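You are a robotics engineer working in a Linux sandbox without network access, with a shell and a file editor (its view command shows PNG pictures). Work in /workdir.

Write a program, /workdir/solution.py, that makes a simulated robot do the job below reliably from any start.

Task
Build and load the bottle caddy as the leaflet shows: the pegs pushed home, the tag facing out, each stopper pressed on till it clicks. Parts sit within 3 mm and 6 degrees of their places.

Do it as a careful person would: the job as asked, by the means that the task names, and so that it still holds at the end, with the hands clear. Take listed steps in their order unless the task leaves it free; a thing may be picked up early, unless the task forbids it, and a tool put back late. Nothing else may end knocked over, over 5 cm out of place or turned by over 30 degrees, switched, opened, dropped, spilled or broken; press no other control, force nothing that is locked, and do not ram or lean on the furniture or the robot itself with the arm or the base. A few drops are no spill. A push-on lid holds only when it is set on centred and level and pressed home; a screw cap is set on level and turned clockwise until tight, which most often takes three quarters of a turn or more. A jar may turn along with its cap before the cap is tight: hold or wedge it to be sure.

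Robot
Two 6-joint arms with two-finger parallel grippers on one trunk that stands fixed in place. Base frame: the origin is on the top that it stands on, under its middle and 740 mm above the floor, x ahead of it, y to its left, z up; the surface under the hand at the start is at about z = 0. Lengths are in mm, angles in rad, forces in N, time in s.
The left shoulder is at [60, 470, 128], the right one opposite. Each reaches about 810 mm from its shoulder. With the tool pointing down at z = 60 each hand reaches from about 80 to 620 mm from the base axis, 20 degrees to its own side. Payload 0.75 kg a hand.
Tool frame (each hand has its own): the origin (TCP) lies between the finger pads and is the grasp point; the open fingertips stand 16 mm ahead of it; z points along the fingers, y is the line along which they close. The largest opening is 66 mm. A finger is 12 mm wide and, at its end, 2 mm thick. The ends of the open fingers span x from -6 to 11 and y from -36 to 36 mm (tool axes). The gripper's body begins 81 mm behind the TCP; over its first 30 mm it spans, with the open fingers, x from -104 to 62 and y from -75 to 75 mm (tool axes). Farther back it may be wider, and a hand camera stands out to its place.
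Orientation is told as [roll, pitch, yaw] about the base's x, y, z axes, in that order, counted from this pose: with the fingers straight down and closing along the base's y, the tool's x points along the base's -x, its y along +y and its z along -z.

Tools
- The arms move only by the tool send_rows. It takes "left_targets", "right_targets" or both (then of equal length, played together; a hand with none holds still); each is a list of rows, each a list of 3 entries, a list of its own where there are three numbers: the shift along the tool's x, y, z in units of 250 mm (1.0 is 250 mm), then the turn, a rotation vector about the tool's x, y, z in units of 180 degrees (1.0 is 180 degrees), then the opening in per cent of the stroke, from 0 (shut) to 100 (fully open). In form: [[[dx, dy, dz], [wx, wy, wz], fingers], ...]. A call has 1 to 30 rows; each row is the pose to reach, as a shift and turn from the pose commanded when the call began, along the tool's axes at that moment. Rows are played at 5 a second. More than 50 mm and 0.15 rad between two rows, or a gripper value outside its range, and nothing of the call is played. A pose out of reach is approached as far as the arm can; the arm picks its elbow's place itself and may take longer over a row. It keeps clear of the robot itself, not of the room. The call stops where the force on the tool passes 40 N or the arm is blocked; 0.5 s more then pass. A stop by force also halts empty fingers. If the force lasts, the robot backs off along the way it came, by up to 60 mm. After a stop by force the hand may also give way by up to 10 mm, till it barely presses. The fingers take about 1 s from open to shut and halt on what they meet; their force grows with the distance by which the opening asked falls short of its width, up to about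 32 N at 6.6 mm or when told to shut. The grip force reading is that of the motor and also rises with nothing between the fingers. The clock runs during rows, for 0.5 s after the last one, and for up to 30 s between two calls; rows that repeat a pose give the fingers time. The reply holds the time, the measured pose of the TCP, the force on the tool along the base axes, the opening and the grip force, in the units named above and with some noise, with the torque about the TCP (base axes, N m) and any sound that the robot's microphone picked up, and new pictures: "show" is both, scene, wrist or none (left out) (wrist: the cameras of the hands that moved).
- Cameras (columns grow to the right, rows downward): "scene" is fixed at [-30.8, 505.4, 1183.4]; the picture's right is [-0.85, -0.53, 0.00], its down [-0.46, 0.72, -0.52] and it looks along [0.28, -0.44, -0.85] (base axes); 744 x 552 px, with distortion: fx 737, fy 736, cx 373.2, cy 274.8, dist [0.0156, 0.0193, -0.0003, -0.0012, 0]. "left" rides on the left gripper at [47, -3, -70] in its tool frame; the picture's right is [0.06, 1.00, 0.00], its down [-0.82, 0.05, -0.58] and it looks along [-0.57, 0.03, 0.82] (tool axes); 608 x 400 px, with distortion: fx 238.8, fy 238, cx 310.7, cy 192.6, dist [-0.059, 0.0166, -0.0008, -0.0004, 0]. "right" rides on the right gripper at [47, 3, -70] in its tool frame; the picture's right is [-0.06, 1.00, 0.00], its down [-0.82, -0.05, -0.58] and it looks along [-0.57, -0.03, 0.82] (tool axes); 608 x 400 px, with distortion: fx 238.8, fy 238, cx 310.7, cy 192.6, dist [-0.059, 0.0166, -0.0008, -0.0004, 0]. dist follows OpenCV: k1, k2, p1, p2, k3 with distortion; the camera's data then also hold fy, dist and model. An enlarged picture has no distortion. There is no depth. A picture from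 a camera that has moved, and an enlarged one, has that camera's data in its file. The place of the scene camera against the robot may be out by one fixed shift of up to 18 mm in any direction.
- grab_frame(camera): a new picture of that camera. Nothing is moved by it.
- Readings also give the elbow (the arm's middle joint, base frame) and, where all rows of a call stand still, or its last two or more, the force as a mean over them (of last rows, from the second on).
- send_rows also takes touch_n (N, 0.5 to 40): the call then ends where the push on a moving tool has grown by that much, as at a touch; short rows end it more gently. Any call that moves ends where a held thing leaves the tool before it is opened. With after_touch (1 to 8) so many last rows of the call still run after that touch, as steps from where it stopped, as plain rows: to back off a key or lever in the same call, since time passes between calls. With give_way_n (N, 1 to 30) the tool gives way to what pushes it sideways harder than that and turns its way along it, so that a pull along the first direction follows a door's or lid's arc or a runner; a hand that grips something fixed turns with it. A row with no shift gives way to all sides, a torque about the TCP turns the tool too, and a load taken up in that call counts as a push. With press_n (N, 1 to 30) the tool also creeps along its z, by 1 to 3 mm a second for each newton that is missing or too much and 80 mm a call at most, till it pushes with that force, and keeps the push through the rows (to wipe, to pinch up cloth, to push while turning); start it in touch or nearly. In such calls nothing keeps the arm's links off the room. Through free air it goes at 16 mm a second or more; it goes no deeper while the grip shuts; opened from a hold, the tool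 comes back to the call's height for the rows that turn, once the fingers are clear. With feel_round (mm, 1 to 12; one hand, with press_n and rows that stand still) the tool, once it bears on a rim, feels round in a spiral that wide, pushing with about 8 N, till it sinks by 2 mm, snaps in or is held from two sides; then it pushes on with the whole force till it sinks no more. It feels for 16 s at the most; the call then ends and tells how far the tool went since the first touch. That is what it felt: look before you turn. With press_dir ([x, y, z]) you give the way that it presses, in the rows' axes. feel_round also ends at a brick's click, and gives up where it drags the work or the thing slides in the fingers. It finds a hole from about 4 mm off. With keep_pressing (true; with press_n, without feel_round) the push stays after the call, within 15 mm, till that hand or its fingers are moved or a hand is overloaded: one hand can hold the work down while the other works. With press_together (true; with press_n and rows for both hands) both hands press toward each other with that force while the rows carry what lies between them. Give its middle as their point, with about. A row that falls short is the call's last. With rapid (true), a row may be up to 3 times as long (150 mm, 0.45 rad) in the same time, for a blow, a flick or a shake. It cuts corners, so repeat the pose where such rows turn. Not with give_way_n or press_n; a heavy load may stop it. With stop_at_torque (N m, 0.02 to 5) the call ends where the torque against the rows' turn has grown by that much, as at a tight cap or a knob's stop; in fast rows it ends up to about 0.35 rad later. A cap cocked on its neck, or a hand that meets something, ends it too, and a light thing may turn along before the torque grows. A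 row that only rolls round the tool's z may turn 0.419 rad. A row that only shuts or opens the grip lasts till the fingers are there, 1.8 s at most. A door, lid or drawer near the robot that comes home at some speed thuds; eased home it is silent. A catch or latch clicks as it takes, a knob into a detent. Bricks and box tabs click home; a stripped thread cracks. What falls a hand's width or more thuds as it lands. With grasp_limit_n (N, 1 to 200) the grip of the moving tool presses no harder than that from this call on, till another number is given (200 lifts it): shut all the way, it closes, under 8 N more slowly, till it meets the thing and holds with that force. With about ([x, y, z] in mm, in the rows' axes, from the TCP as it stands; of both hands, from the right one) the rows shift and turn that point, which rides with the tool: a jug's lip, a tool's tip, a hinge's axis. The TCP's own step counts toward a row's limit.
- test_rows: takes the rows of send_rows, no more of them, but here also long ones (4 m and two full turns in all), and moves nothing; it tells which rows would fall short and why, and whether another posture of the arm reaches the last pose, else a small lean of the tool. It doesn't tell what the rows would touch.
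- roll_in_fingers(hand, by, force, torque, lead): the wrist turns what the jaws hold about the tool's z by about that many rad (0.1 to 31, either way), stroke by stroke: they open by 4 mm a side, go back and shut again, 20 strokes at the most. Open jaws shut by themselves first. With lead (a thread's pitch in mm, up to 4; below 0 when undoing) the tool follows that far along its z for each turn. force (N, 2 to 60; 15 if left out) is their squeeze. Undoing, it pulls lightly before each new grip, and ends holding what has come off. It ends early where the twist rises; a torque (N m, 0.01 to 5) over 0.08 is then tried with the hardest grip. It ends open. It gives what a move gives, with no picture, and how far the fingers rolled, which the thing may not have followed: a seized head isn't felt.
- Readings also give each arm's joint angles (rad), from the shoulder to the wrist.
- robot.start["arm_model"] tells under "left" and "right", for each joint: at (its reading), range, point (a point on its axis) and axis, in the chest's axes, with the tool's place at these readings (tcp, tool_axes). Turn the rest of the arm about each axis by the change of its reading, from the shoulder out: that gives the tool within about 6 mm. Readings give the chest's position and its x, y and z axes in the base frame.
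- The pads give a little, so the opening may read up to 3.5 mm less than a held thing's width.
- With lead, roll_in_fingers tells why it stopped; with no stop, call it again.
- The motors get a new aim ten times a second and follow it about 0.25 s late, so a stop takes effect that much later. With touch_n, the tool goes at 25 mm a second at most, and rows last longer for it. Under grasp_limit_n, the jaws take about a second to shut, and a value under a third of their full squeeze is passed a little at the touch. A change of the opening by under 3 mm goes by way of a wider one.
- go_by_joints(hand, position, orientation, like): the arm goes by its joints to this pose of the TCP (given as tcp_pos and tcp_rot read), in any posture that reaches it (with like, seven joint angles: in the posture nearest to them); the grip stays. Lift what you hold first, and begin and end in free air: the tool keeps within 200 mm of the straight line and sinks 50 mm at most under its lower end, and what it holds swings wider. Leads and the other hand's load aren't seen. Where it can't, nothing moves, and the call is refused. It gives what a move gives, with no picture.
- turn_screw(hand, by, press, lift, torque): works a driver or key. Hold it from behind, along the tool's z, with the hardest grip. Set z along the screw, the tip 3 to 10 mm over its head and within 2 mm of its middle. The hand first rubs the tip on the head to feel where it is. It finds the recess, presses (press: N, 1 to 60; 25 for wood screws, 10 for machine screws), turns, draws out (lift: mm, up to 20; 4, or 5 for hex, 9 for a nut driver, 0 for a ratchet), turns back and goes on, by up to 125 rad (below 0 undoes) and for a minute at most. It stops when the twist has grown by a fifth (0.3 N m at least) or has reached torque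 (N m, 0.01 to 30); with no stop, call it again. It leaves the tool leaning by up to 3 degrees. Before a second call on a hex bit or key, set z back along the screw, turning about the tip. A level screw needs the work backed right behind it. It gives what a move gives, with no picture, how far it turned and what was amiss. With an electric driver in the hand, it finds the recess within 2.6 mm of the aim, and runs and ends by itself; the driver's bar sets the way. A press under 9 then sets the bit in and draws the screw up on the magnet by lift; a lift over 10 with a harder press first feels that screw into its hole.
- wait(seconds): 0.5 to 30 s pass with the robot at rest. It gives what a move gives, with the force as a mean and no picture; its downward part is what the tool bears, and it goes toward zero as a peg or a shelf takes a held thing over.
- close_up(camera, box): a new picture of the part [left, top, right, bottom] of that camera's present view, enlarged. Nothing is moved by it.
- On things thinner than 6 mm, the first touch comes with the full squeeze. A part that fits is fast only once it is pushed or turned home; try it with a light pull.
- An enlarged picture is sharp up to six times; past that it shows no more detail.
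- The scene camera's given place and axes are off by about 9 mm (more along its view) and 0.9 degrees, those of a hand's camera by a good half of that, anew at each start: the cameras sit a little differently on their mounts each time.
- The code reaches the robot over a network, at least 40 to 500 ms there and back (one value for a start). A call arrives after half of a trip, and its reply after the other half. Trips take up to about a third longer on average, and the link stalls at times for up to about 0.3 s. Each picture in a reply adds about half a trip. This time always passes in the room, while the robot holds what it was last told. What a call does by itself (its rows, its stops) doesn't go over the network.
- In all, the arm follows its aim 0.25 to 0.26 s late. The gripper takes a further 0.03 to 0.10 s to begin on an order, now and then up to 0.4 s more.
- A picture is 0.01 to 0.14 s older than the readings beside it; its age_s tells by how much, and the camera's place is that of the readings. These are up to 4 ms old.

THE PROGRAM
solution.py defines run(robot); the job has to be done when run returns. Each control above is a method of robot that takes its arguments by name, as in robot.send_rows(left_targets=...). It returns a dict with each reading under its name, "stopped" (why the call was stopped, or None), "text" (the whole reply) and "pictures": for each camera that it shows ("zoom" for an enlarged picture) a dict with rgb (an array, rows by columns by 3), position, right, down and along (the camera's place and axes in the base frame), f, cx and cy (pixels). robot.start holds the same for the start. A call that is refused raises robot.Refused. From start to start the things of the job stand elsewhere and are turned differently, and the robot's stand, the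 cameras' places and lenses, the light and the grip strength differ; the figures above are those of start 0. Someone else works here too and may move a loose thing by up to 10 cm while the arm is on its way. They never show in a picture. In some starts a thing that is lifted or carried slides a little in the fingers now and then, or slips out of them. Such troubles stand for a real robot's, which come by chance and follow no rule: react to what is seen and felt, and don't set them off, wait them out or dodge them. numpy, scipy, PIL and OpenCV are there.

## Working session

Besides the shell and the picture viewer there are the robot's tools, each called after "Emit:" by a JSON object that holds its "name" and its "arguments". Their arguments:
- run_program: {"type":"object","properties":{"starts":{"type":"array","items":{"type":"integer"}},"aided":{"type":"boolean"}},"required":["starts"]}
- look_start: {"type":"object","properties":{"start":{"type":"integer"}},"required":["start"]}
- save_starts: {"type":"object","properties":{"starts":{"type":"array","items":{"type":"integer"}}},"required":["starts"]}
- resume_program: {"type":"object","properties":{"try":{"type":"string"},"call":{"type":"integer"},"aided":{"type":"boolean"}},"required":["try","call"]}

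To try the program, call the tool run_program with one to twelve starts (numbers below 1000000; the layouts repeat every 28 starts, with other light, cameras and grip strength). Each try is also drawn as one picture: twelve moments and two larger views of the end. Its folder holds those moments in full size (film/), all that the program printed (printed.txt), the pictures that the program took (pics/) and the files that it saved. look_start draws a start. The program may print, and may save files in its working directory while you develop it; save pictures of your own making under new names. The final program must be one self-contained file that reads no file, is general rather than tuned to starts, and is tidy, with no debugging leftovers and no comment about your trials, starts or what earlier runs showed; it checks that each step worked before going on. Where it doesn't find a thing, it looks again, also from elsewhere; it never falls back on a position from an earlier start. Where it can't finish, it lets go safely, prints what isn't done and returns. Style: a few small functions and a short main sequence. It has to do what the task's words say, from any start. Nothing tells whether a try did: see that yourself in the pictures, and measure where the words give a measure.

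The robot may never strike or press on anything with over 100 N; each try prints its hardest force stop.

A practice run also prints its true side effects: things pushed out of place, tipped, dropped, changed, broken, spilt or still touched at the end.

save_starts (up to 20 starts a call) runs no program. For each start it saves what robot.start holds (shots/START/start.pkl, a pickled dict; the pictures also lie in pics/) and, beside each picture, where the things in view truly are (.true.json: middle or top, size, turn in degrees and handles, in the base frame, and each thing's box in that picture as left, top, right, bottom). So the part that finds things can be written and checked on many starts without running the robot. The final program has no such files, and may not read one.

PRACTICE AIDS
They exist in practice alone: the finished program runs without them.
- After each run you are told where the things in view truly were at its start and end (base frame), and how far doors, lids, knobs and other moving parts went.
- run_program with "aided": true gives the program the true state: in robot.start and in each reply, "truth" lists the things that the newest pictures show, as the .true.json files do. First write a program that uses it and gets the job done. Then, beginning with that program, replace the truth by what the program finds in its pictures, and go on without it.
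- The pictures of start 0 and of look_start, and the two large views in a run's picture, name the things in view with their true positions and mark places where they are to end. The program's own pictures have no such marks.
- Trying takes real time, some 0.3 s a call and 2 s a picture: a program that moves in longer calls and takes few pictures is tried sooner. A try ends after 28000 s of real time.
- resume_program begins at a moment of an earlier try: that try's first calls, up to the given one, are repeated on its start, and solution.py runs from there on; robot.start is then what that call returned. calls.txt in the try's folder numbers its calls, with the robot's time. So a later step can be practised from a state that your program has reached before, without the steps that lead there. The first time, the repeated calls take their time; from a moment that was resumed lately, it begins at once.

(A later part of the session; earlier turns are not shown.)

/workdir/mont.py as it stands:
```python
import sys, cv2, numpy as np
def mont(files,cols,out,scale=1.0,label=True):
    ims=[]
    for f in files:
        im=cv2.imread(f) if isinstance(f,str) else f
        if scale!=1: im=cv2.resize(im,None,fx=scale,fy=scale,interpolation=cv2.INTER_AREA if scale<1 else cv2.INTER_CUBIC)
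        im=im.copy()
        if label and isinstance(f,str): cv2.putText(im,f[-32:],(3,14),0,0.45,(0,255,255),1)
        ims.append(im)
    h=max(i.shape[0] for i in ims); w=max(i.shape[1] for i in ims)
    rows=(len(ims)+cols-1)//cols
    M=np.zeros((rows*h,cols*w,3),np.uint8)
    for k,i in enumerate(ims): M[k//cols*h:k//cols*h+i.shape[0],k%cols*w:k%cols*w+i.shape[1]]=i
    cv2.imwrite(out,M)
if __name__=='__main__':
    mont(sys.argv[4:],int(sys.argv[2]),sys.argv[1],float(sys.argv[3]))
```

View /workdir/v/a.png

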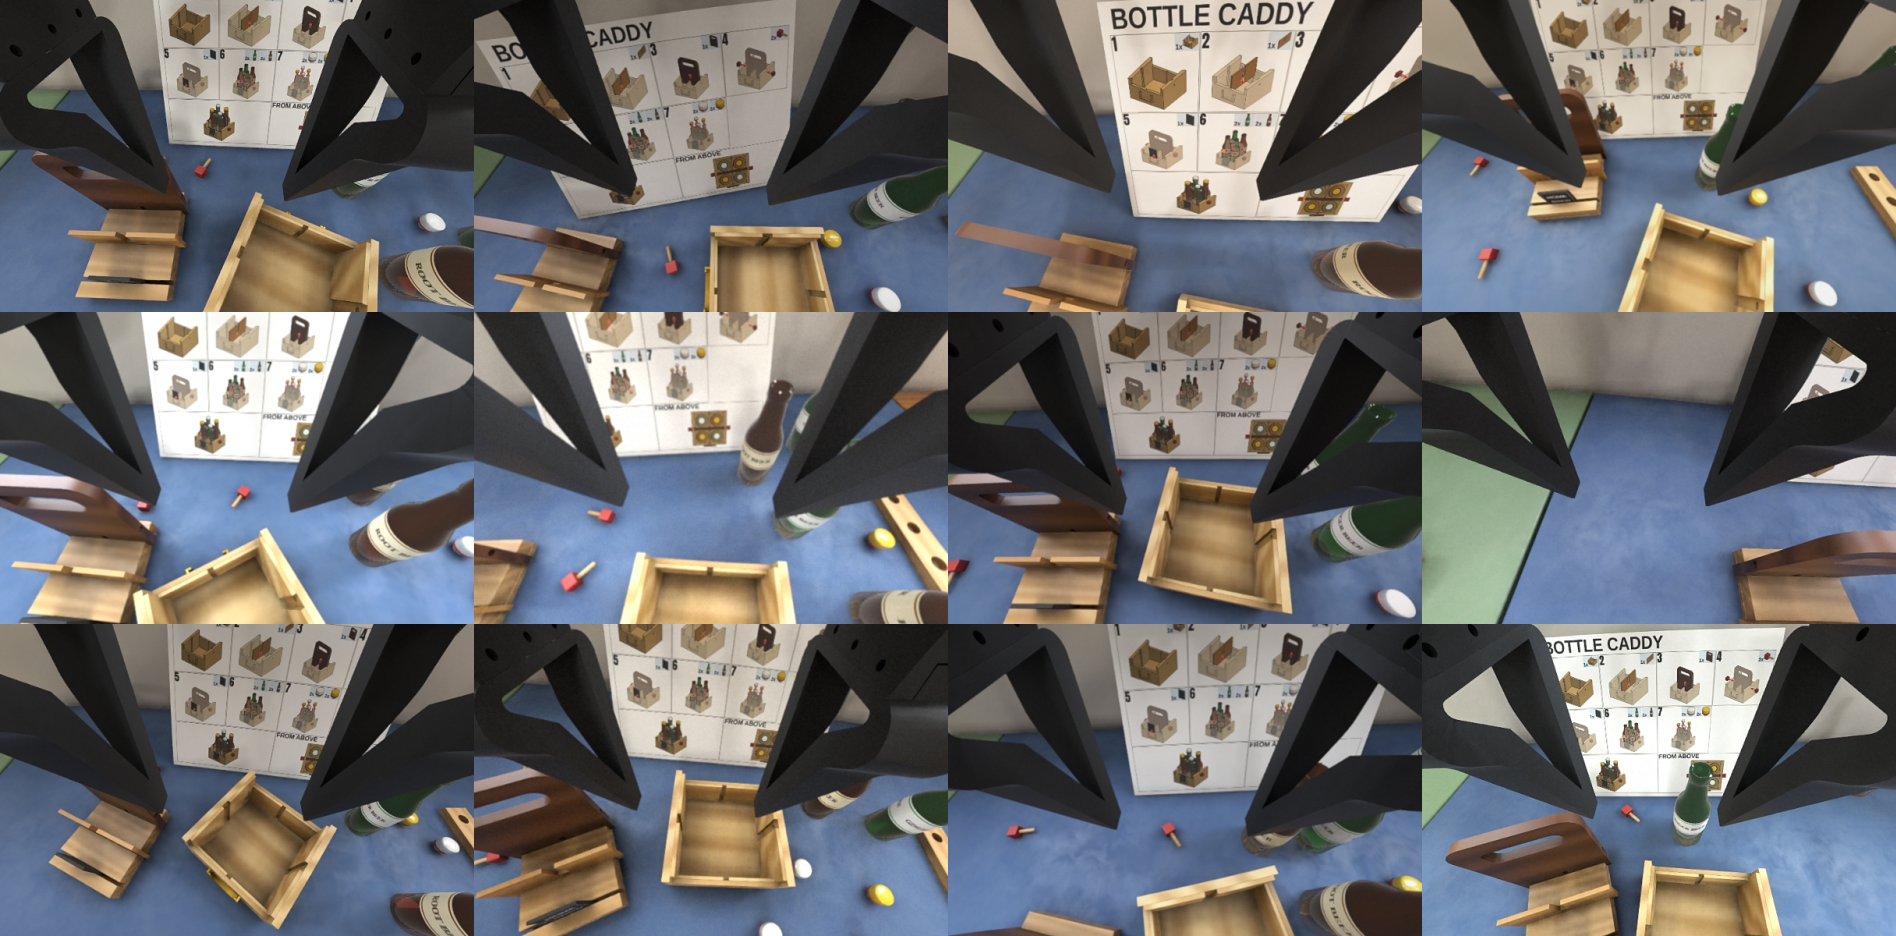

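```bash
cd /workdir; mkdir -p dev; cat > dev/kin.py <<'E'
import numpy as np
from scipy.spatial.transform import Rotation as Rot
DOWN=np.diag([-1.,1,-1])
def rv(v): return Rot.from_rotvec(v).as_matrix()
def rx(a): return rv([a,0,0])
def ry(a): return rv([0,a,0])
def rz(a): return rv([0,0,a])
def pose(p=(0,0,0),R=np.eye(3)):
    T=np.eye(4);T[:3,:3]=R;T[:3,3]=p;return T
def inv(T): return pose(-T[:3,:3].T@T[:3,3],T[:3,:3].T)
def logr(R): return Rot.from_matrix(R[:3,:3]).as_rotvec()
def read(r,h): return pose(r[h+'_tcp_pos'],Rot.from_euler('xyz',r[h+'_tcp_rot']).as_matrix()@DOWN)
SH={'left':np.array([60,470,128.]),'right':np.array([60,-470,128.])}
L1,A1,L2,L3=np.hypot(300,60),np.arctan2(60,300),300.,199.7
def fk(q,h):
    R=rz(q[0]); p=SH[h]+R@ry(q[1]+A1)@[0,0,L1]
    R=R@ry(q[1]+q[2]); p=p+R@[0,0,L2]
    R=R@rz(q[3])@ry(q[4])@rz(q[5])
    return pose(p+R@[0,0,L3],R)
def ik(T,h):
    w=T[:3,3]-T[:3,2]*L3-SH[h]; d=np.linalg.norm(w)
    if d>L1+L2: return None
    q0=np.arctan2(w[1],w[0]); a=np.arctan2(np.hypot(*w[:2]),w[2])
    b=np.arccos((L1**2+d*d-L2**2)/(2*L1*d)); c=np.arccos((L2**2+d*d-L1**2)/(2*L2*d))
    q1=a-b-A1; q2=a+c-q1
    M=(rz(q0)@ry(q1+q2)).T@T[:3,:3]
    return np.array([q0,q1,q2,np.arctan2(M[1,2],M[0,2]),np.arccos(M[2,2]),np.arctan2(M[2,1],-M[2,0])])
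def joints(r,h):
    q=np.array(r[h+'_joint angles'])[[0,1,3,4,5,6]]
    return q*([-1,1,1,-1,1,-1] if h=='left' else 1)
def rows(A,B,g,mm=40,rad=0.13):
    D=inv(A)@B; d=D[:3,3]; w=logr(D)
    n=int(max(np.linalg.norm(d)/mm,np.linalg.norm(w)/rad))+1
    return [[(d*k/n/250).tolist(),(w*k/n/np.pi).tolist(),g] for k in range(1,n+1)]
E
cat > solution.py <<'E'
import sys,pickle,time; sys.path.insert(0,'/workdir/dev')
from kin import *
def run(robot):
    log=[]; h='left'; C=read(robot.start,h); t0=time.time()
    print(ik(C,h),joints(robot.start,h))
    def go(T,g=100,hold=0,**k):
        nonlocal C
        R=rows(C,T,g); R+=[R[-1]]*hold
        r=robot.send_rows(**{h+'_targets':R},**k); C=T
        log.append((T,{a:b for a,b in r.items() if a not in('pictures',)}))
        if r['stopped']: print(r['stopped'])
    go(pose([C[0,3]-50,C[1,3],260],DOWN))
    T0=pose([230,80,200],DOWN); go(pose([230,80,260],DOWN)); go(T0); q0=ik(T0,h)
    for k in range(3): go(T0,hold=3)
    for j in range(6):
        s=0.004 if j<3 else 0.012
        for k in [1,2,3,4,5,6,5,4,3,2,1,0,-1,-2,0]:
            q=q0.copy(); q[j]+=k*s; go(fk(q,h))
    print('real',t0,time.time()-t0,log[-1][1]['time_s'])
    pickle.dump((robot.start,log),open('log.pkl','wb'))
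E
```

```text
(no output)
```

Emit:
{"name": "run_program", "arguments": {"starts": [12,1,2]}}

```text
start 12: the program ran to its end; ended at 79 s after 96 calls; force stops 0; side effects: none; picture: runs/005_start12/film.png
truly, at the start (base frame, mm): bottle caddy middle [247.0, -33.0, 43.0], turned -118.0 degrees; cross divider middle [363.0, 263.0, 41.0], turned -2.0 degrees; handle board middle [418.0, 261.0, 92.0], turned -92.0 degrees; chalk tag middle [314.0, 265.0, 39.0], turned -92.0 degrees; locking peg middle [190.0, 268.0, 9.0], turned 69.0 degrees; locking peg middle [343.0, 132.0, 9.0], turned 102.0 degrees; small brown bottle middle [232.0, -265.0, 89.0], turned -127.0 degrees; small brown bottle middle [69.0, -278.0, 89.0], turned 53.0 degrees; small green bottle middle [318.0, -200.0, 89.0], turned 95.0 degrees; small green bottle middle [372.0, -289.0, 89.0], turned -179.0 degrees; yellow stopper middle [484.0, -321.0, 14.0], turned -60.0 degrees; yellow stopper middle [362.0, -426.0, 14.0], turned 69.0 degrees; white stopper middle [260.0, -445.0, 14.0], turned 20.0 degrees; white stopper middle [416.0, -74.0, 14.0], turned 176.0 degrees; stopper block middle [288.0, -365.0, 8.0], turned -90.0 degrees; slotted board stand middle [368.0, 262.0, 15.0], turned -92.0 degrees
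truly, at the end (base frame, mm): bottle caddy middle [247.0, -33.0, 43.0], turned -118.0 degrees; cross divider middle [363.0, 263.0, 41.0], turned -2.0 degrees; handle board middle [418.0, 261.0, 92.0], turned -92.0 degrees; locking peg middle [190.0, 268.0, 9.0], turned 69.0 degrees; locking peg middle [343.0, 132.0, 9.0], turned 102.0 degrees; small brown bottle middle [232.0, -265.0, 89.0], turned -127.0 degrees; small brown bottle middle [69.0, -278.0, 89.0], turned 53.0 degrees; small green bottle middle [318.0, -200.0, 89.0], turned 95.0 degrees; small green bottle middle [372.0, -289.0, 89.0], turned -179.0 degrees; yellow stopper middle [484.0, -321.0, 14.0], turned -60.0 degrees; yellow stopper middle [362.0, -426.0, 14.0], turned 69.0 degrees; white stopper middle [260.0, -445.0, 14.0], turned 20.0 degrees; white stopper middle [416.0, -74.0, 14.0], turned 176.0 degrees; slotted board stand middle [368.0, 262.0, 15.0], turned -92.0 degrees; stopper block middle [288.0, -365.0, 8.0], turned -90.0 degrees; leaflet middle [561.0, -63.0, 133.0], turned -86.0 degrees
[ 2.64942883e-03 -4.83163378e-02  1.42310436e+00  4.33598161e-05
  1.78280457e+00  2.65821364e-03] [ 0.003 -0.047  1.421 -0.     1.784  0.003]
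real 1797974471.0993109 53.689308881759644 79.0

start 1: the program ran to its end; ended at 79 s after 96 calls; force stops 0; side effects: none; picture: runs/005_start1/film.png
truly, at the start (base frame, mm): bottle caddy middle [229.0, 10.0, 43.0], turned 178.0 degrees; cross divider middle [233.0, 312.0, 41.0], turned -8.0 degrees; handle board middle [287.0, 304.0, 92.0], turned -98.0 degrees; chalk tag middle [184.0, 319.0, 39.0], turned -98.0 degrees; locking peg middle [144.0, 169.0, 9.0], turned 143.0 degrees; locking peg middle [274.0, 150.0, 9.0], turned 19.0 degrees; small brown bottle middle [441.0, -197.0, 89.0], turned 155.0 degrees; small brown bottle middle [114.0, -124.0, 89.0], turned 14.0 degrees; small green bottle middle [400.0, -448.0, 89.0], turned -62.0 degrees; small green bottle middle [344.0, -204.0, 89.0], turned 49.0 degrees; yellow stopper middle [300.0, -118.0, 14.0], turned 89.0 degrees; yellow stopper middle [165.0, -283.0, 14.0], turned -119.0 degrees; white stopper middle [218.0, -167.0, 14.0], turned 13.0 degrees; white stopper middle [79.0, -352.0, 14.0], turned 66.0 degrees; leaflet middle [474.0, 151.0, 133.0], turned -80.0 degrees; stopper block middle [238.0, -365.0, 8.0], turned -90.0 degrees
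truly, at the end (base frame, mm): bottle caddy middle [229.0, 10.0, 43.0], turned 178.0 degrees; cross divider middle [233.0, 312.0, 41.0], turned -8.0 degrees; handle board middle [287.0, 304.0, 92.0], turned -98.0 degrees; chalk tag middle [184.0, 319.0, 39.0], turned -98.0 degrees; locking peg middle [144.0, 169.0, 9.0], turned 143.0 degrees; locking peg middle [274.0, 150.0, 9.0], turned 19.0 degrees; small brown bottle middle [441.0, -197.0, 89.0], turned 155.0 degrees; small brown bottle middle [114.0, -124.0, 89.0], turned 14.0 degrees; small green bottle middle [400.0, -448.0, 89.0], turned -62.0 degrees; small green bottle middle [344.0, -204.0, 89.0], turned 49.0 degrees; yellow stopper middle [300.0, -118.0, 14.0], turned 89.0 degrees; yellow stopper middle [165.0, -283.0, 14.0], turned -119.0 degrees; white stopper middle [218.0, -167.0, 14.0], turned 13.0 degrees; white stopper middle [79.0, -352.0, 14.0], turned 66.0 degrees; leaflet middle [474.0, 151.0, 133.0], turned -80.0 degrees; slotted board stand middle [238.0, 311.0, 15.0], turned -98.0 degrees
[-1.06807292e+00  4.24284037e-01  7.83685470e-01  7.42654373e-04
  1.94926021e+00 -1.06275490e+00] [-1.068  0.426  0.782 -0.     1.95  -1.061]
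real 1797974472.3323898 57.05525350570679 79.4

start 2: the program ran to its end; ended at 80 s after 96 calls; force stops 0; side effects: none; picture: runs/005_start2/film.png
truly, at the start (base frame, mm): bottle caddy middle [187.0, 56.0, 43.0], turned -97.0 degrees; cross divider middle [261.0, 267.0, 41.0], turned -6.0 degrees; handle board middle [315.0, 262.0, 92.0], turned -96.0 degrees; chalk tag middle [212.0, 273.0, 39.0], turned -96.0 degrees; locking peg middle [37.0, 228.0, 9.0], turned 47.0 degrees; locking peg middle [64.0, 320.0, 9.0], turned -3.0 degrees; small brown bottle middle [315.0, -100.0, 89.0], turned -175.0 degrees; small brown bottle middle [67.0, -119.0, 89.0], turned -85.0 degrees; small green bottle middle [268.0, -242.0, 89.0], turned -67.0 degrees; small green bottle middle [350.0, -454.0, 89.0], turned 108.0 degrees; yellow stopper middle [525.0, -261.0, 14.0], turned -39.0 degrees; yellow stopper middle [231.0, -431.0, 14.0], turned -148.0 degrees; white stopper middle [196.0, -98.0, 14.0], turned -44.0 degrees; white stopper middle [417.0, -263.0, 14.0], turned 1.0 degrees; leaflet middle [484.0, 5.0, 133.0], turned -89.0 degrees; slotted board stand middle [266.0, 267.0, 15.0], turned -96.0 degrees
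truly, at the end (base frame, mm): bottle caddy middle [187.0, 56.0, 43.0], turned -97.0 degrees; cross divider middle [261.0, 267.0, 41.0], turned -6.0 degrees; handle board middle [315.0, 262.0, 92.0], turned -96.0 degrees; chalk tag middle [212.0, 273.0, 39.0], turned -96.0 degrees; locking peg middle [37.0, 228.0, 9.0], turned 47.0 degrees; locking peg middle [64.0, 320.0, 9.0], turned -3.0 degrees; small brown bottle middle [315.0, -100.0, 89.0], turned -175.0 degrees; small brown bottle middle [67.0, -119.0, 89.0], turned -85.0 degrees; small green bottle middle [268.0, -242.0, 89.0], turned -67.0 degrees; small green bottle middle [350.0, -454.0, 89.0], turned 108.0 degrees; yellow stopper middle [525.0, -261.0, 14.0], turned -39.0 degrees; yellow stopper middle [231.0, -431.0, 14.0], turned -148.0 degrees; white stopper middle [196.0, -98.0, 14.0], turned -44.0 degrees; white stopper middle [417.0, -263.0, 14.0], turned 1.0 degrees; slotted board stand middle [266.0, 267.0, 15.0], turned -96.0 degrees; leaflet middle [484.0, 5.0, 133.0], turned -89.0 degrees
[-9.20712756e-01  3.98979759e-01  8.81610507e-01 -1.48060144e-03
  1.87721940e+00 -9.16081932e-01] [-0.922  0.401  0.878 -0.002  1.88  -0.915]
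real 1797974470.7040358 53.356037855148315 79.8
```

```bash
cd /workdir; cat > dev/a1.py <<'E'
import sys,pickle; sys.path.insert(0,'/workdir/dev')
from kin import *
np.set_printoptions(precision=1,suppress=True,linewidth=200)
s,log=pickle.load(open(sys.argv[1]+'/log.pkl','rb'))
q0=ik(log[2][0],'left')
for i,(T,r) in enumerate(log[:6]):
    M=read(r,'left'); print(r['time_s'],M[:3,3]-T[:3,3],(ik(M,'left')-ik(T,'left'))*1e3,(joints(r,'left')-ik(M,'left'))*1e3,r['left_wrist_force'])
for j in range(6):
    L=log[6+15*j:21+15*j]
    print(j,'cmd',np.array([(ik(T,'left')-q0)[j]*1e3 for T,r in L]))
    print(j,'got',np.array([(ik(read(r,'left'),'left')-q0)[j]*1e3 for T,r in L]))
E
python3 dev/a1.py runs/005_start12; python3 dev/a1.py runs/005_start1
```

```text
1.0 [ 1.4 -0.6  0.1] [-0.7  4.6 -4.7 -2.   0.2 -0.9] [-0.4  1.2 -1.1  0.   0.2 -0.3] [8.2, -0.3, 4.9]
3.8 [-1.4  3.3 -3.1] [-8.1 -8.5 22.9 17.6 -4.4 -2.2] [-0.1  2.2 -5.  -1.6  1.3  0.9] [-4.8, 11.6, -7.5]
4.7 [ 0.5 -0.9 -3.7] [-7.6 13.5 -6.8 16.7  6.7 -3.1] [-0.7  0.1  0.   0.3 -0.2  0.8] [2.8, -8.6, 4.9]
6.1 [ 0.7 -0.6 -4.7] [-6.9 12.9 -2.6 16.7  3.1 -2.5] [-1.4  0.7 -2.2  0.3  0.4  0.2] [3.6, -8.2, 3.8]
7.5 [ 0.7 -0.4 -4.8] [-6.7 12.3 -1.3 16.7  2.5 -2.3] [-1.6  1.3 -1.4  0.3  1.   0. ] [2.5, -7.4, 3.9]
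8.9 [ 0.7 -0.3 -4.9] [-6.6 12.  -0.6 16.7  2.  -2.2] [-1.6  1.6 -2.2  0.3  1.5 -0.1] [2.5, -6.5, 2.7]
0 cmd [ 4.  8. 12. 16. 20. 24. 20. 16. 12.  8.  4.  0. -4. -8.  0.]
0 got [ -5.4   2.8   5.6  11.3  14.1  14.8  14.9  14.8  14.8   6.8   2.2  -2.1  -7.9 -10.   -4.9]
1 cmd [ 4.  8. 12. 16. 20. 24. 20. 16. 12.  8.  4.  0. -4. -8.  0.]
1 got [11.7 11.  11.5 12.1 21.6 24.9 24.9 24.5 25.3 24.7 23.2 23.2 23.2 16.5 16.3]
2 cmd [ 4.  8. 12. 16. 20. 24. 20. 16. 12.  8.  4.  0. -4. -8.  0.]
2 got [ 3.1  4.6 11.8 13.4 17.5 26.8 27.  24.8 24.3 17.9 16.8 10.1  9.2  2.9  2.7]
3 cmd [ 12.  24.  36.  48.  60.  72.  60.  48.  36.  24.  12.   0. -12. -24.   0.]
3 got [27.  38.7 51.7 64.7 77.2 87.6 78.1 67.3 55.2 44.5 32.4 22.   6.4 -6.3 14. ]
4 cmd [ 12.  24.  36.  48.  60.  72.  60.  48.  36.  24.  12.   0. -12. -24.   0.]
4 got [  8.6  18.3  24.8  46.2  55.1  65.3  60.7  46.5  42.8  32.1  15.8   2.1  -8.2 -22.9  -6. ]
5 cmd [ 12.  24.  36.  48.  60.  72.  60.  48.  36.  24.  12.   0. -12. -24.   0.]
5 got [  1.2  14.5  21.8  36.3  51.7  63.2  61.6  43.1  40.   23.7  10.1  -5.4  -9.4 -25.1  -9. ]
1.0 [ 0.6 -1.7 -6.1] [-1.1 16.1 -3.1  1.8  3.6  8.3] [ 1.   2.4 -4.8 -1.8  3.  -0.4] [6.4, -14.9, 6.8]
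1.8 [-0.8 -2.6 -6.1] [-5.  17.1 -4.   1.8  3.6  0.4] [ 0.7  1.6 -1.1 -1.8  0.2  0.4] [5.4, -14.9, 6.3]
2.8 [-1.4 -1.1 -5.1] [-4.2 15.2 -4.5  0.4  7.7  0.8] [-0.   2.4 -2.2 -0.4  0.8 -0.1] [6.2, -14.5, 3.0]
4.2 [-1.1 -0.9 -5.2] [-4.1 13.7 -2.1  1.8  5.1  0.9] [-0.2  1.9 -0.6 -1.8  0.5  1.8] [3.5, -10.7, 2.2]
5.6 [-1.1 -0.8 -5. ] [-4.  13.4 -2.3  1.8  5.6  1. ] [-0.3  0.2 -0.4 -1.8 -0.   1.7] [4.7, -11.2, 2.0]
7.0 [-1.  -0.7 -4.9] [-3.7 13.2 -2.4  1.8  5.8  1.3] [-0.6  0.4 -0.4  0.2 -0.3  1.4] [4.5, -10.1, 0.9]
0 cmd [ 4.  8. 12. 16. 20. 24. 20. 16. 12.  8.  4.  0. -4. -8.  0.]
0 got [-2.3  2.   8.1 11.8 18.5 21.  21.  20.8 18.  11.5  8.   4.1  0.4 -3.7 -2.2]
1 cmd [ 4.  8. 12. 16. 20. 24. 20. 16. 12.  8.  4.  0. -4. -8.  0.]
1 got [7.8 7.8 7.8 7.7 7.8 9.6 9.6 9.2 9.5 8.8 9.3 8.4 8.7 7.9 7.9]
2 cmd [ 4.  8. 12. 16. 20. 24. 20. 16. 12.  8.  4.  0. -4. -8.  0.]
2 got [ 3.8  7.2 10.  13.8 14.3 24.5 24.5 19.1 18.8 18.3  7.1  7.5  6.2 -0.7 -1.8]
3 cmd [ 12.  24.  36.  48.  60.  72.  60.  48.  36.  24.  12.   0. -12. -24.   0.]
3 got [ 10.   24.9  32.9  49.9  58.   72.8  64.3  56.3  43.3  31.7  14.6   6.6  -8.2 -14.9   0.3]
4 cmd [ 12.  24.  36.  48.  60.  72.  60.  48.  36.  24.  12.   0. -12. -24.   0.]
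4 got [  7.3  10.4  24.9  43.   46.   58.4  58.   48.8  41.3  21.7  18.8   2.3  -8.6 -16.8  -1.2]
5 cmd [ 12.  24.  36.  48.  60.  72.  60.  48.  36.  24.  12.   0. -12. -24.   0.]
5 got [  7.   21.   26.5  40.1  54.1  68.1  61.1  51.9  37.9  28.2  11.9   7.4  -8.8 -25.7  -3.8]
```

```bash
cd /workdir; cat > solution.py <<'E'
import sys,pickle,time; sys.path.insert(0,'/workdir/dev')
from kin import *
def run(robot):
    log=[]; h='left'; C=read(robot.start,h); t0=time.time()
    def go(T,g=100,hold=0,**k):
        nonlocal C
        R=rows(C,T,g); R+=[R[-1]]*hold
        r=robot.send_rows(**{h+'_targets':R},**k); C=T
        log.append(('go',T,r))
        if r['stopped']: print(r['stopped'])
        return r
    def zoom(box):
        r=robot.close_up(camera=h,box=box); log.append(('zoom',box,r))
    c=np.array([247,-33,0.]); d=np.radians
    go(pose([C[0,3]-50,C[1,3],260],DOWN))
    go(pose([230,80,260],DOWN),show='wrist')
    for g in (60,30,10,0): go(pose([230,80,260],DOWN),g,3,show='wrist')
    zoom([0,0,608,400])
    for yaw,back,z,lean in [(-28,60,150,0),(-28,110,90,10),(-28,-20,130,-15),(-73,70,150,0),(-118,60,150,0),(-118,120,70,20),(-118,0,130,-10),(-118,0,220,0),(-163,70,150,0),(-208,60,150,0),(-208,30,200,0),(-118,60,200,0),(17,70,150,0),(62,20,200,0),(17,40,200,10)]:
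        R=rz(d(yaw)); go(pose(c+R@[-back,0,z],R@ry(-d(lean))@DOWN),hold=2,show='wrist'); zoom([100,0,520,276])
    go(pose([230,80,260],DOWN))
    # stand: divider 363,263 yaw -2
    for yaw,p in [(-2,[250,265,160]),(-45,[270,340,160]),(-92,[340,400,160]),(-92,[363,293,160])]:
        go(pose(p,rz(d(yaw))@DOWN),hold=2,show='wrist'); zoom([100,0,520,276])
    print('real',time.time()-t0)
    pickle.dump((robot.start,log),open('log.pkl','wb'))
E
```

```text
(no output)
```

Emit:
{"name": "run_program", "arguments": {"starts": [12]}}

```text
start 12: the program ran to its end; ended at 57 s after 46 calls; force stops 0; side effects: none; picture: runs/006_start12/film.png
truly, at the start (base frame, mm): bottle caddy middle [247.0, -33.0, 43.0], turned -118.0 degrees; cross divider middle [363.0, 263.0, 41.0], turned -2.0 degrees; handle board middle [418.0, 261.0, 92.0], turned -92.0 degrees; chalk tag middle [314.0, 265.0, 39.0], turned -92.0 degrees; locking peg middle [190.0, 268.0, 9.0], turned 69.0 degrees; locking peg middle [343.0, 132.0, 9.0], turned 102.0 degrees; small brown bottle middle [232.0, -265.0, 89.0], turned -127.0 degrees; small brown bottle middle [69.0, -278.0, 89.0], turned 53.0 degrees; small green bottle middle [318.0, -200.0, 89.0], turned 95.0 degrees; small green bottle middle [372.0, -289.0, 89.0], turned -179.0 degrees; yellow stopper middle [484.0, -321.0, 14.0], turned -60.0 degrees; yellow stopper middle [362.0, -426.0, 14.0], turned 69.0 degrees; white stopper middle [260.0, -445.0, 14.0], turned 20.0 degrees; white stopper middle [416.0, -74.0, 14.0], turned 176.0 degrees; stopper block middle [288.0, -365.0, 8.0], turned -90.0 degrees; slotted board stand middle [368.0, 262.0, 15.0], turned -92.0 degrees
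truly, at the end (base frame, mm): bottle caddy middle [229.0, -78.0, 43.0], turned -112.0 degrees; cross divider middle [363.0, 263.0, 41.0], turned -2.0 degrees; handle board middle [418.0, 261.0, 92.0], turned -92.0 degrees; chalk tag middle [314.0, 265.0, 39.0], turned -92.0 degrees; locking peg middle [190.0, 268.0, 9.0], turned 69.0 degrees; locking peg middle [343.0, 132.0, 9.0], turned 102.0 degrees; small brown bottle middle [232.0, -265.0, 89.0], turned -127.0 degrees; small brown bottle middle [69.0, -278.0, 89.0], turned 53.0 degrees; small green bottle middle [318.0, -200.0, 89.0], turned 95.0 degrees; small green bottle middle [372.0, -289.0, 89.0], turned -179.0 degrees; yellow stopper middle [484.0, -321.0, 14.0], turned -60.0 degrees; yellow stopper middle [362.0, -426.0, 14.0], turned 69.0 degrees; white stopper middle [260.0, -445.0, 14.0], turned 20.0 degrees; white stopper middle [416.0, -74.0, 14.0], turned 176.0 degrees; slotted board stand middle [368.0, 262.0, 15.0], turned -92.0 degrees; stopper block middle [288.0, -365.0, 8.0], turned -90.0 degrees
real 71.74533653259277
```

```bash
cd /workdir; ls runs/006_start12/pics | grep png | tr '\n' ' '; python3 mont.py v/a.png 3 1 runs/006_start12/pics/0{02,04,06,07,08,09,13,19,44}*.png; cat runs/006_start12/pics/00[679]*.json
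```

```text
000_left.png 000_right.png 000_scene.png 002_left.png 003_left.png 005_left.png 006_left.png 007_left.png 008_zoom.png 009_left.png 011_zoom.png 012_left.png 013_zoom.png 014_left.png 015_zoom.png 016_left.png 018_zoom.png 019_left.png 020_zoom.png 021_left.png 022_zoom.png 023_left.png 025_zoom.png 026_left.png 027_zoom.png 028_left.png 029_zoom.png 030_left.png 032_zoom.png 033_left.png 034_zoom.png 035_left.png 037_zoom.png 038_left.png 039_zoom.png 041_left.png 042_zoom.png 043_left.png 044_zoom.png 047_left.png 048_zoom.png 049_left.png 051_zoom.png 052_left.png 053_zoom.png 054_left.png 055_zoom.png {"position": [182.8, 78.7, 326.3], "right": [-0.058, 0.9982, 0.0098], "down": [0.811, 0.0415, 0.5836], "along": [0.5821, 0.0418, -0.812], "f": 238.8, "cx": 310.7, "cy": 192.6, "fy": 238.0, "dist": [-0.059, 0.0166, -0.0008, -0.0004, 0], "model": "radial", "age_s": 0.039}{"position": [183.0, 78.7, 326.3], "right": [-0.058, 0.9983, 0.0108], "down": [0.8096, 0.0408, 0.5855], "along": [0.584, 0.0427, -0.8106], "f": 238.8, "cx": 310.7, "cy": 192.6, "fy": 238.0, "dist": [-0.059, 0.0166, -0.0008, -0.0004, 0], "model": "radial", "age_s": 0.031}{"position": [151.7, 18.6, 214.2], "right": [0.411, 0.9114, 0.0208], "down": [0.7386, -0.3462, 0.5784], "along": [0.5345, -0.2224, -0.8155], "f": 238.8, "cx": 310.7, "cy": 192.6, "fy": 238.0, "dist": [-0.059, 0.0166, -0.0008, -0.0004, 0], "model": "radial", "age_s": 0.022}[ WARN:0@0.031] global loadsave.cpp:275 findDecoder imread_('runs/006_start12/pics/004*.png'): can't open/read file: check file path/integrity
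Traceback (most recent call last):
  File "/workdir/mont.py", line 16, in <module>
    mont(sys.argv[4:],int(sys.argv[2]),sys.argv[1],float(sys.argv[3]))
    ~~~~^^^^^^^^^^^^^^^^^^^^^^^^^^^^^^^^^^^^^^^^^^^^^^^^^^^^^^^^^^^^^^
  File "/workdir/mont.py", line 7, in mont
    im=im.copy()
       ^^^^^^^
AttributeError: 'NoneType' object has no attribute 'copy'
```

View /workdir/v/a.png

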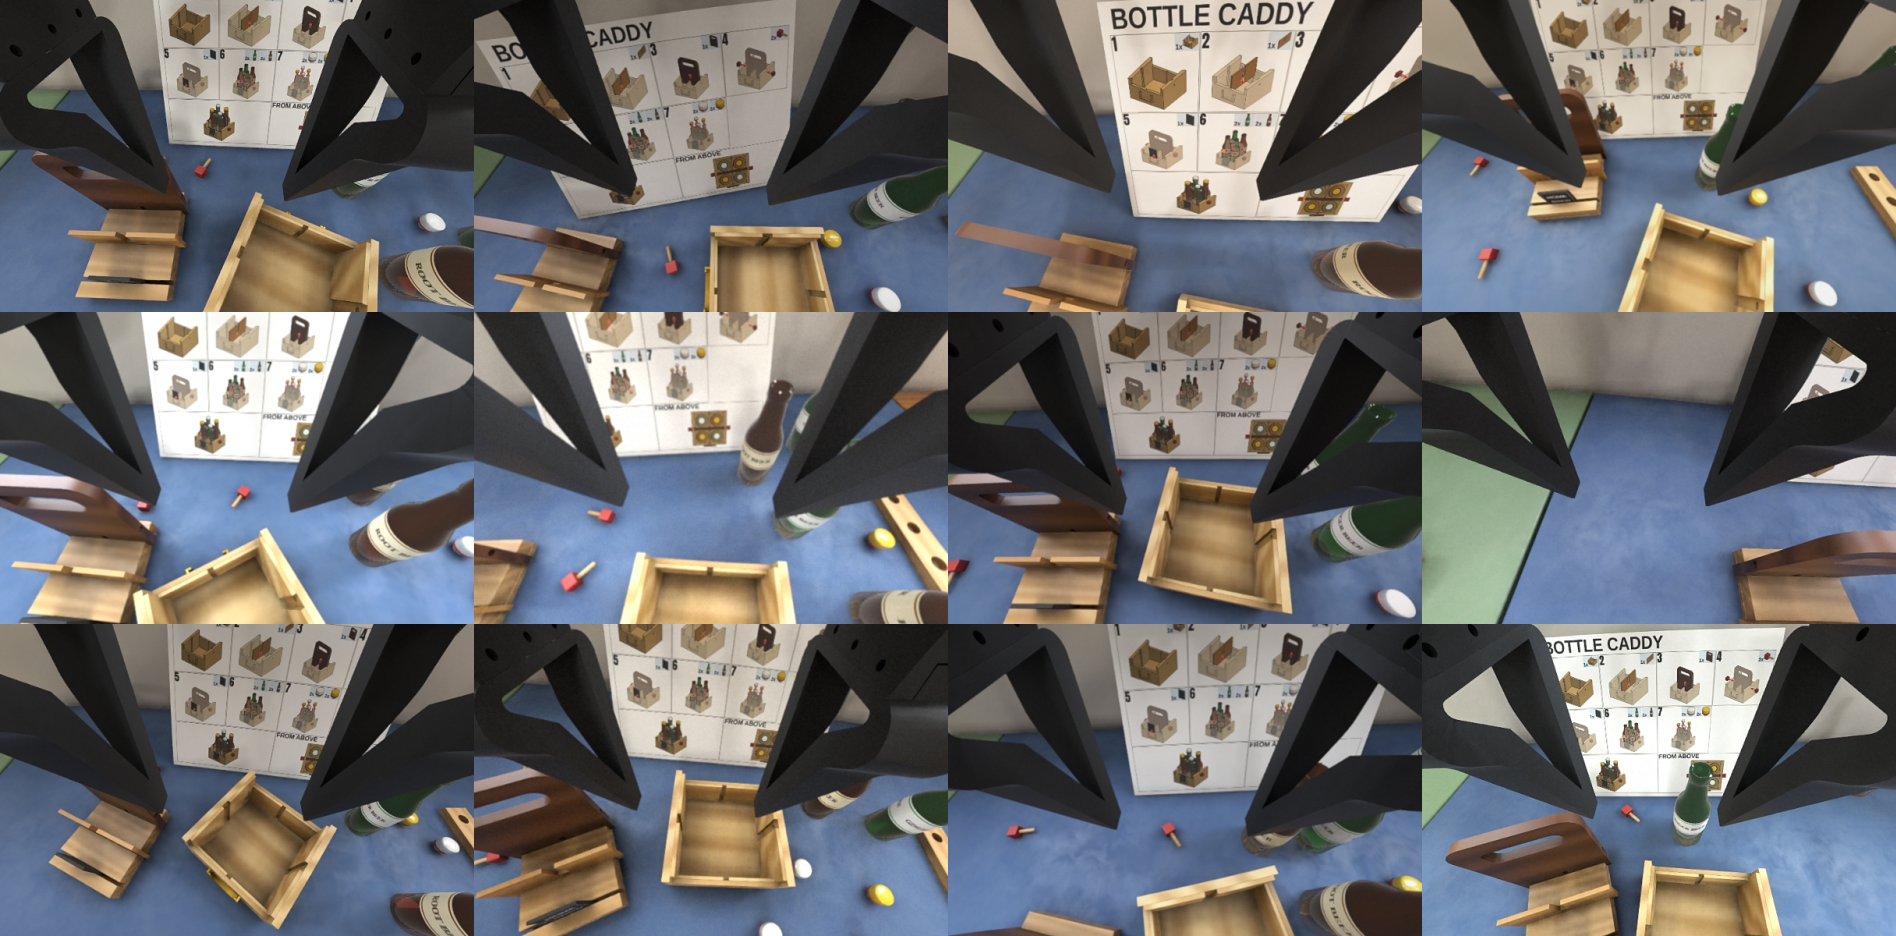

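```bash
cd /workdir; rm v/a.png; python3 mont.py v/a.png 3 1 runs/006_start12/pics/0{02,05,07,08,11,13,22,48,55}*.png
```

```text
(no output)
```

View /workdir/v/a.png

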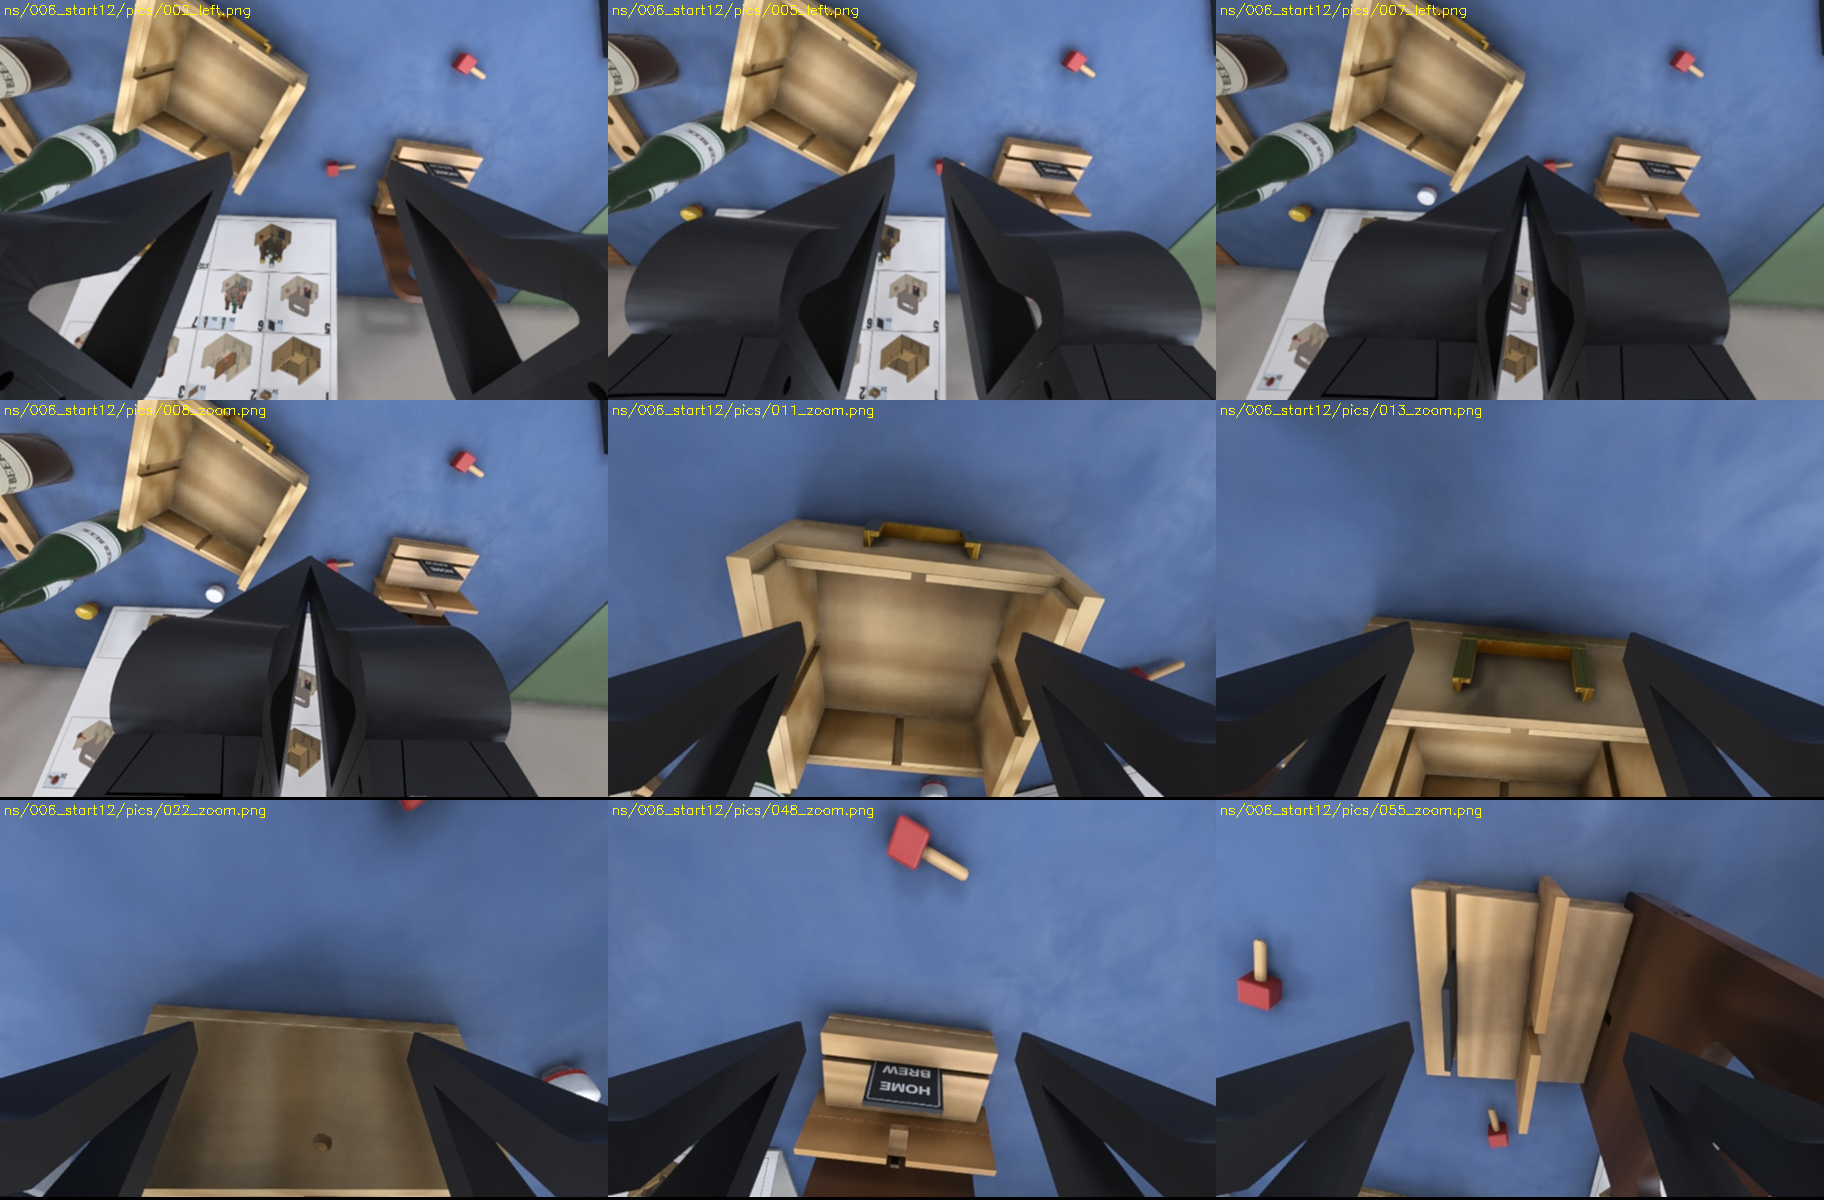

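```bash
cd /workdir
mkdir -p src; cat > src/a_geometry.py <<'E'
import itertools

import cv2
import numpy as np
from scipy import ndimage
from scipy.spatial.transform import Rotation

cv2.setNumThreads(1)
DEG = np.pi / 180
DOWN = np.diag([-1.0, 1.0, -1.0, 1.0])
UP = np.array([0.0, 0.0, 1.0])
norm = np.linalg.norm


class Trouble(Exception):
    """A step did not work out."""


# ---------------------------------------------------------------- poses (4 x 4, mm)

def shift(x=0.0, y=0.0, z=0.0):
    pose = np.eye(4)
    pose[:3, 3] = x, y, z
    return pose


def turn(x=0.0, y=0.0, z=0.0):
    pose = np.eye(4)
    pose[:3, :3] = cv2.Rodrigues(np.array([x, y, z], float))[0]
    return pose


def inverse(pose):
    back = np.eye(4)
    back[:3, :3] = pose[:3, :3].T
    back[:3, 3] = -pose[:3, 3] @ pose[:3, :3]
    return back


def apply(pose, points):
    return np.asarray(points, float) @ pose[:3, :3].T + pose[:3, 3]


def from_twist(twist):
    return shift(*twist[:3]) @ turn(*twist[3:])


def to_twist(pose):
    return np.r_[pose[:3, 3], Rotation.from_matrix(pose[:3, :3]).as_rotvec()]


def unit(vectors):
    return vectors / np.maximum(norm(vectors, axis=-1, keepdims=True), 1e-9)


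def wrap(angle):
    return (angle + np.pi) % (2 * np.pi) - np.pi


def heading(vector):
    return np.arctan2(vector[1], vector[0])


def on_table(x, y, yaw=0.0, z=0.0):
    return shift(x, y, z) @ turn(z=yaw)


def levelled(pose, z=0.0):
    return on_table(*pose[:2, 3], heading(pose[:3, 0]), z)
E
cat > dev/base.py <<'E'
import glob,os,pickle,json,sys
os.environ.setdefault('OPENBLAS_NUM_THREADS','1')
for _f in sorted(glob.glob('/workdir/src/*.py')):
    exec(compile(open(_f).read(),_f,'exec'),globals())
np.set_printoptions(precision=2,suppress=True,linewidth=200)
sys.path.insert(0,'/workdir')
from mont import mont
def loadpic(f):
    p=json.load(open(f[:-4]+'.json')); p={k:(np.array(v) if isinstance(v,list) else v) for k,v in p.items()}
    p['rgb']=cv2.imread(f)[:,:,::-1].copy(); return p
def truth(s):
    T={}
    for c in ['scene','left','right']:
        for t in json.load(open(f'/workdir/shots/{s}/pics/000_{c}.true.json'))['things']:
            T[(t['name'],tuple(t['centre']))]=t
    return list(T.values())
def tw(T):
    t=to_twist(T); t[3:]/=DEG; return t
E
python3 - <<'E'
import cv2
for n,f in enumerate(['runs/004_start12/pics/001_zoom.png','runs/004_start1/pics/001_zoom.png']):
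    im=cv2.imread(f)
    b=[(350,280,560,440),(60,150,200,350)][n]
    c=cv2.resize(im[b[1]:b[3],b[0]:b[2]],None,fx=4,fy=4,interpolation=cv2.INTER_CUBIC); cv2.imwrite(f'v/t{n}.png',c)
E
python3 mont.py v/a.png 2 1 v/t0.png v/t1.png; cat runs/004_start12/pics/001_zoom.json runs/006_start12/pics/011_zoom.json
```

```text
{"position": [-144.3, 501.0, 864.9], "right": [-0.8008, -0.5989, 0.0], "down": [-0.4415, 0.5904, -0.6757], "along": [0.4046, -0.5411, -0.7372], "f": 2551.1, "cx": 358.2, "cy": 113.4, "age_s": 0.101}{"position": [151.7, 18.6, 214.2], "right": [0.411, 0.9114, 0.0208], "down": [0.7386, -0.3462, 0.5785], "along": [0.5345, -0.2224, -0.8155], "f": 325.8, "cx": 304.5, "cy": 277.2, "age_s": 0.032}
```

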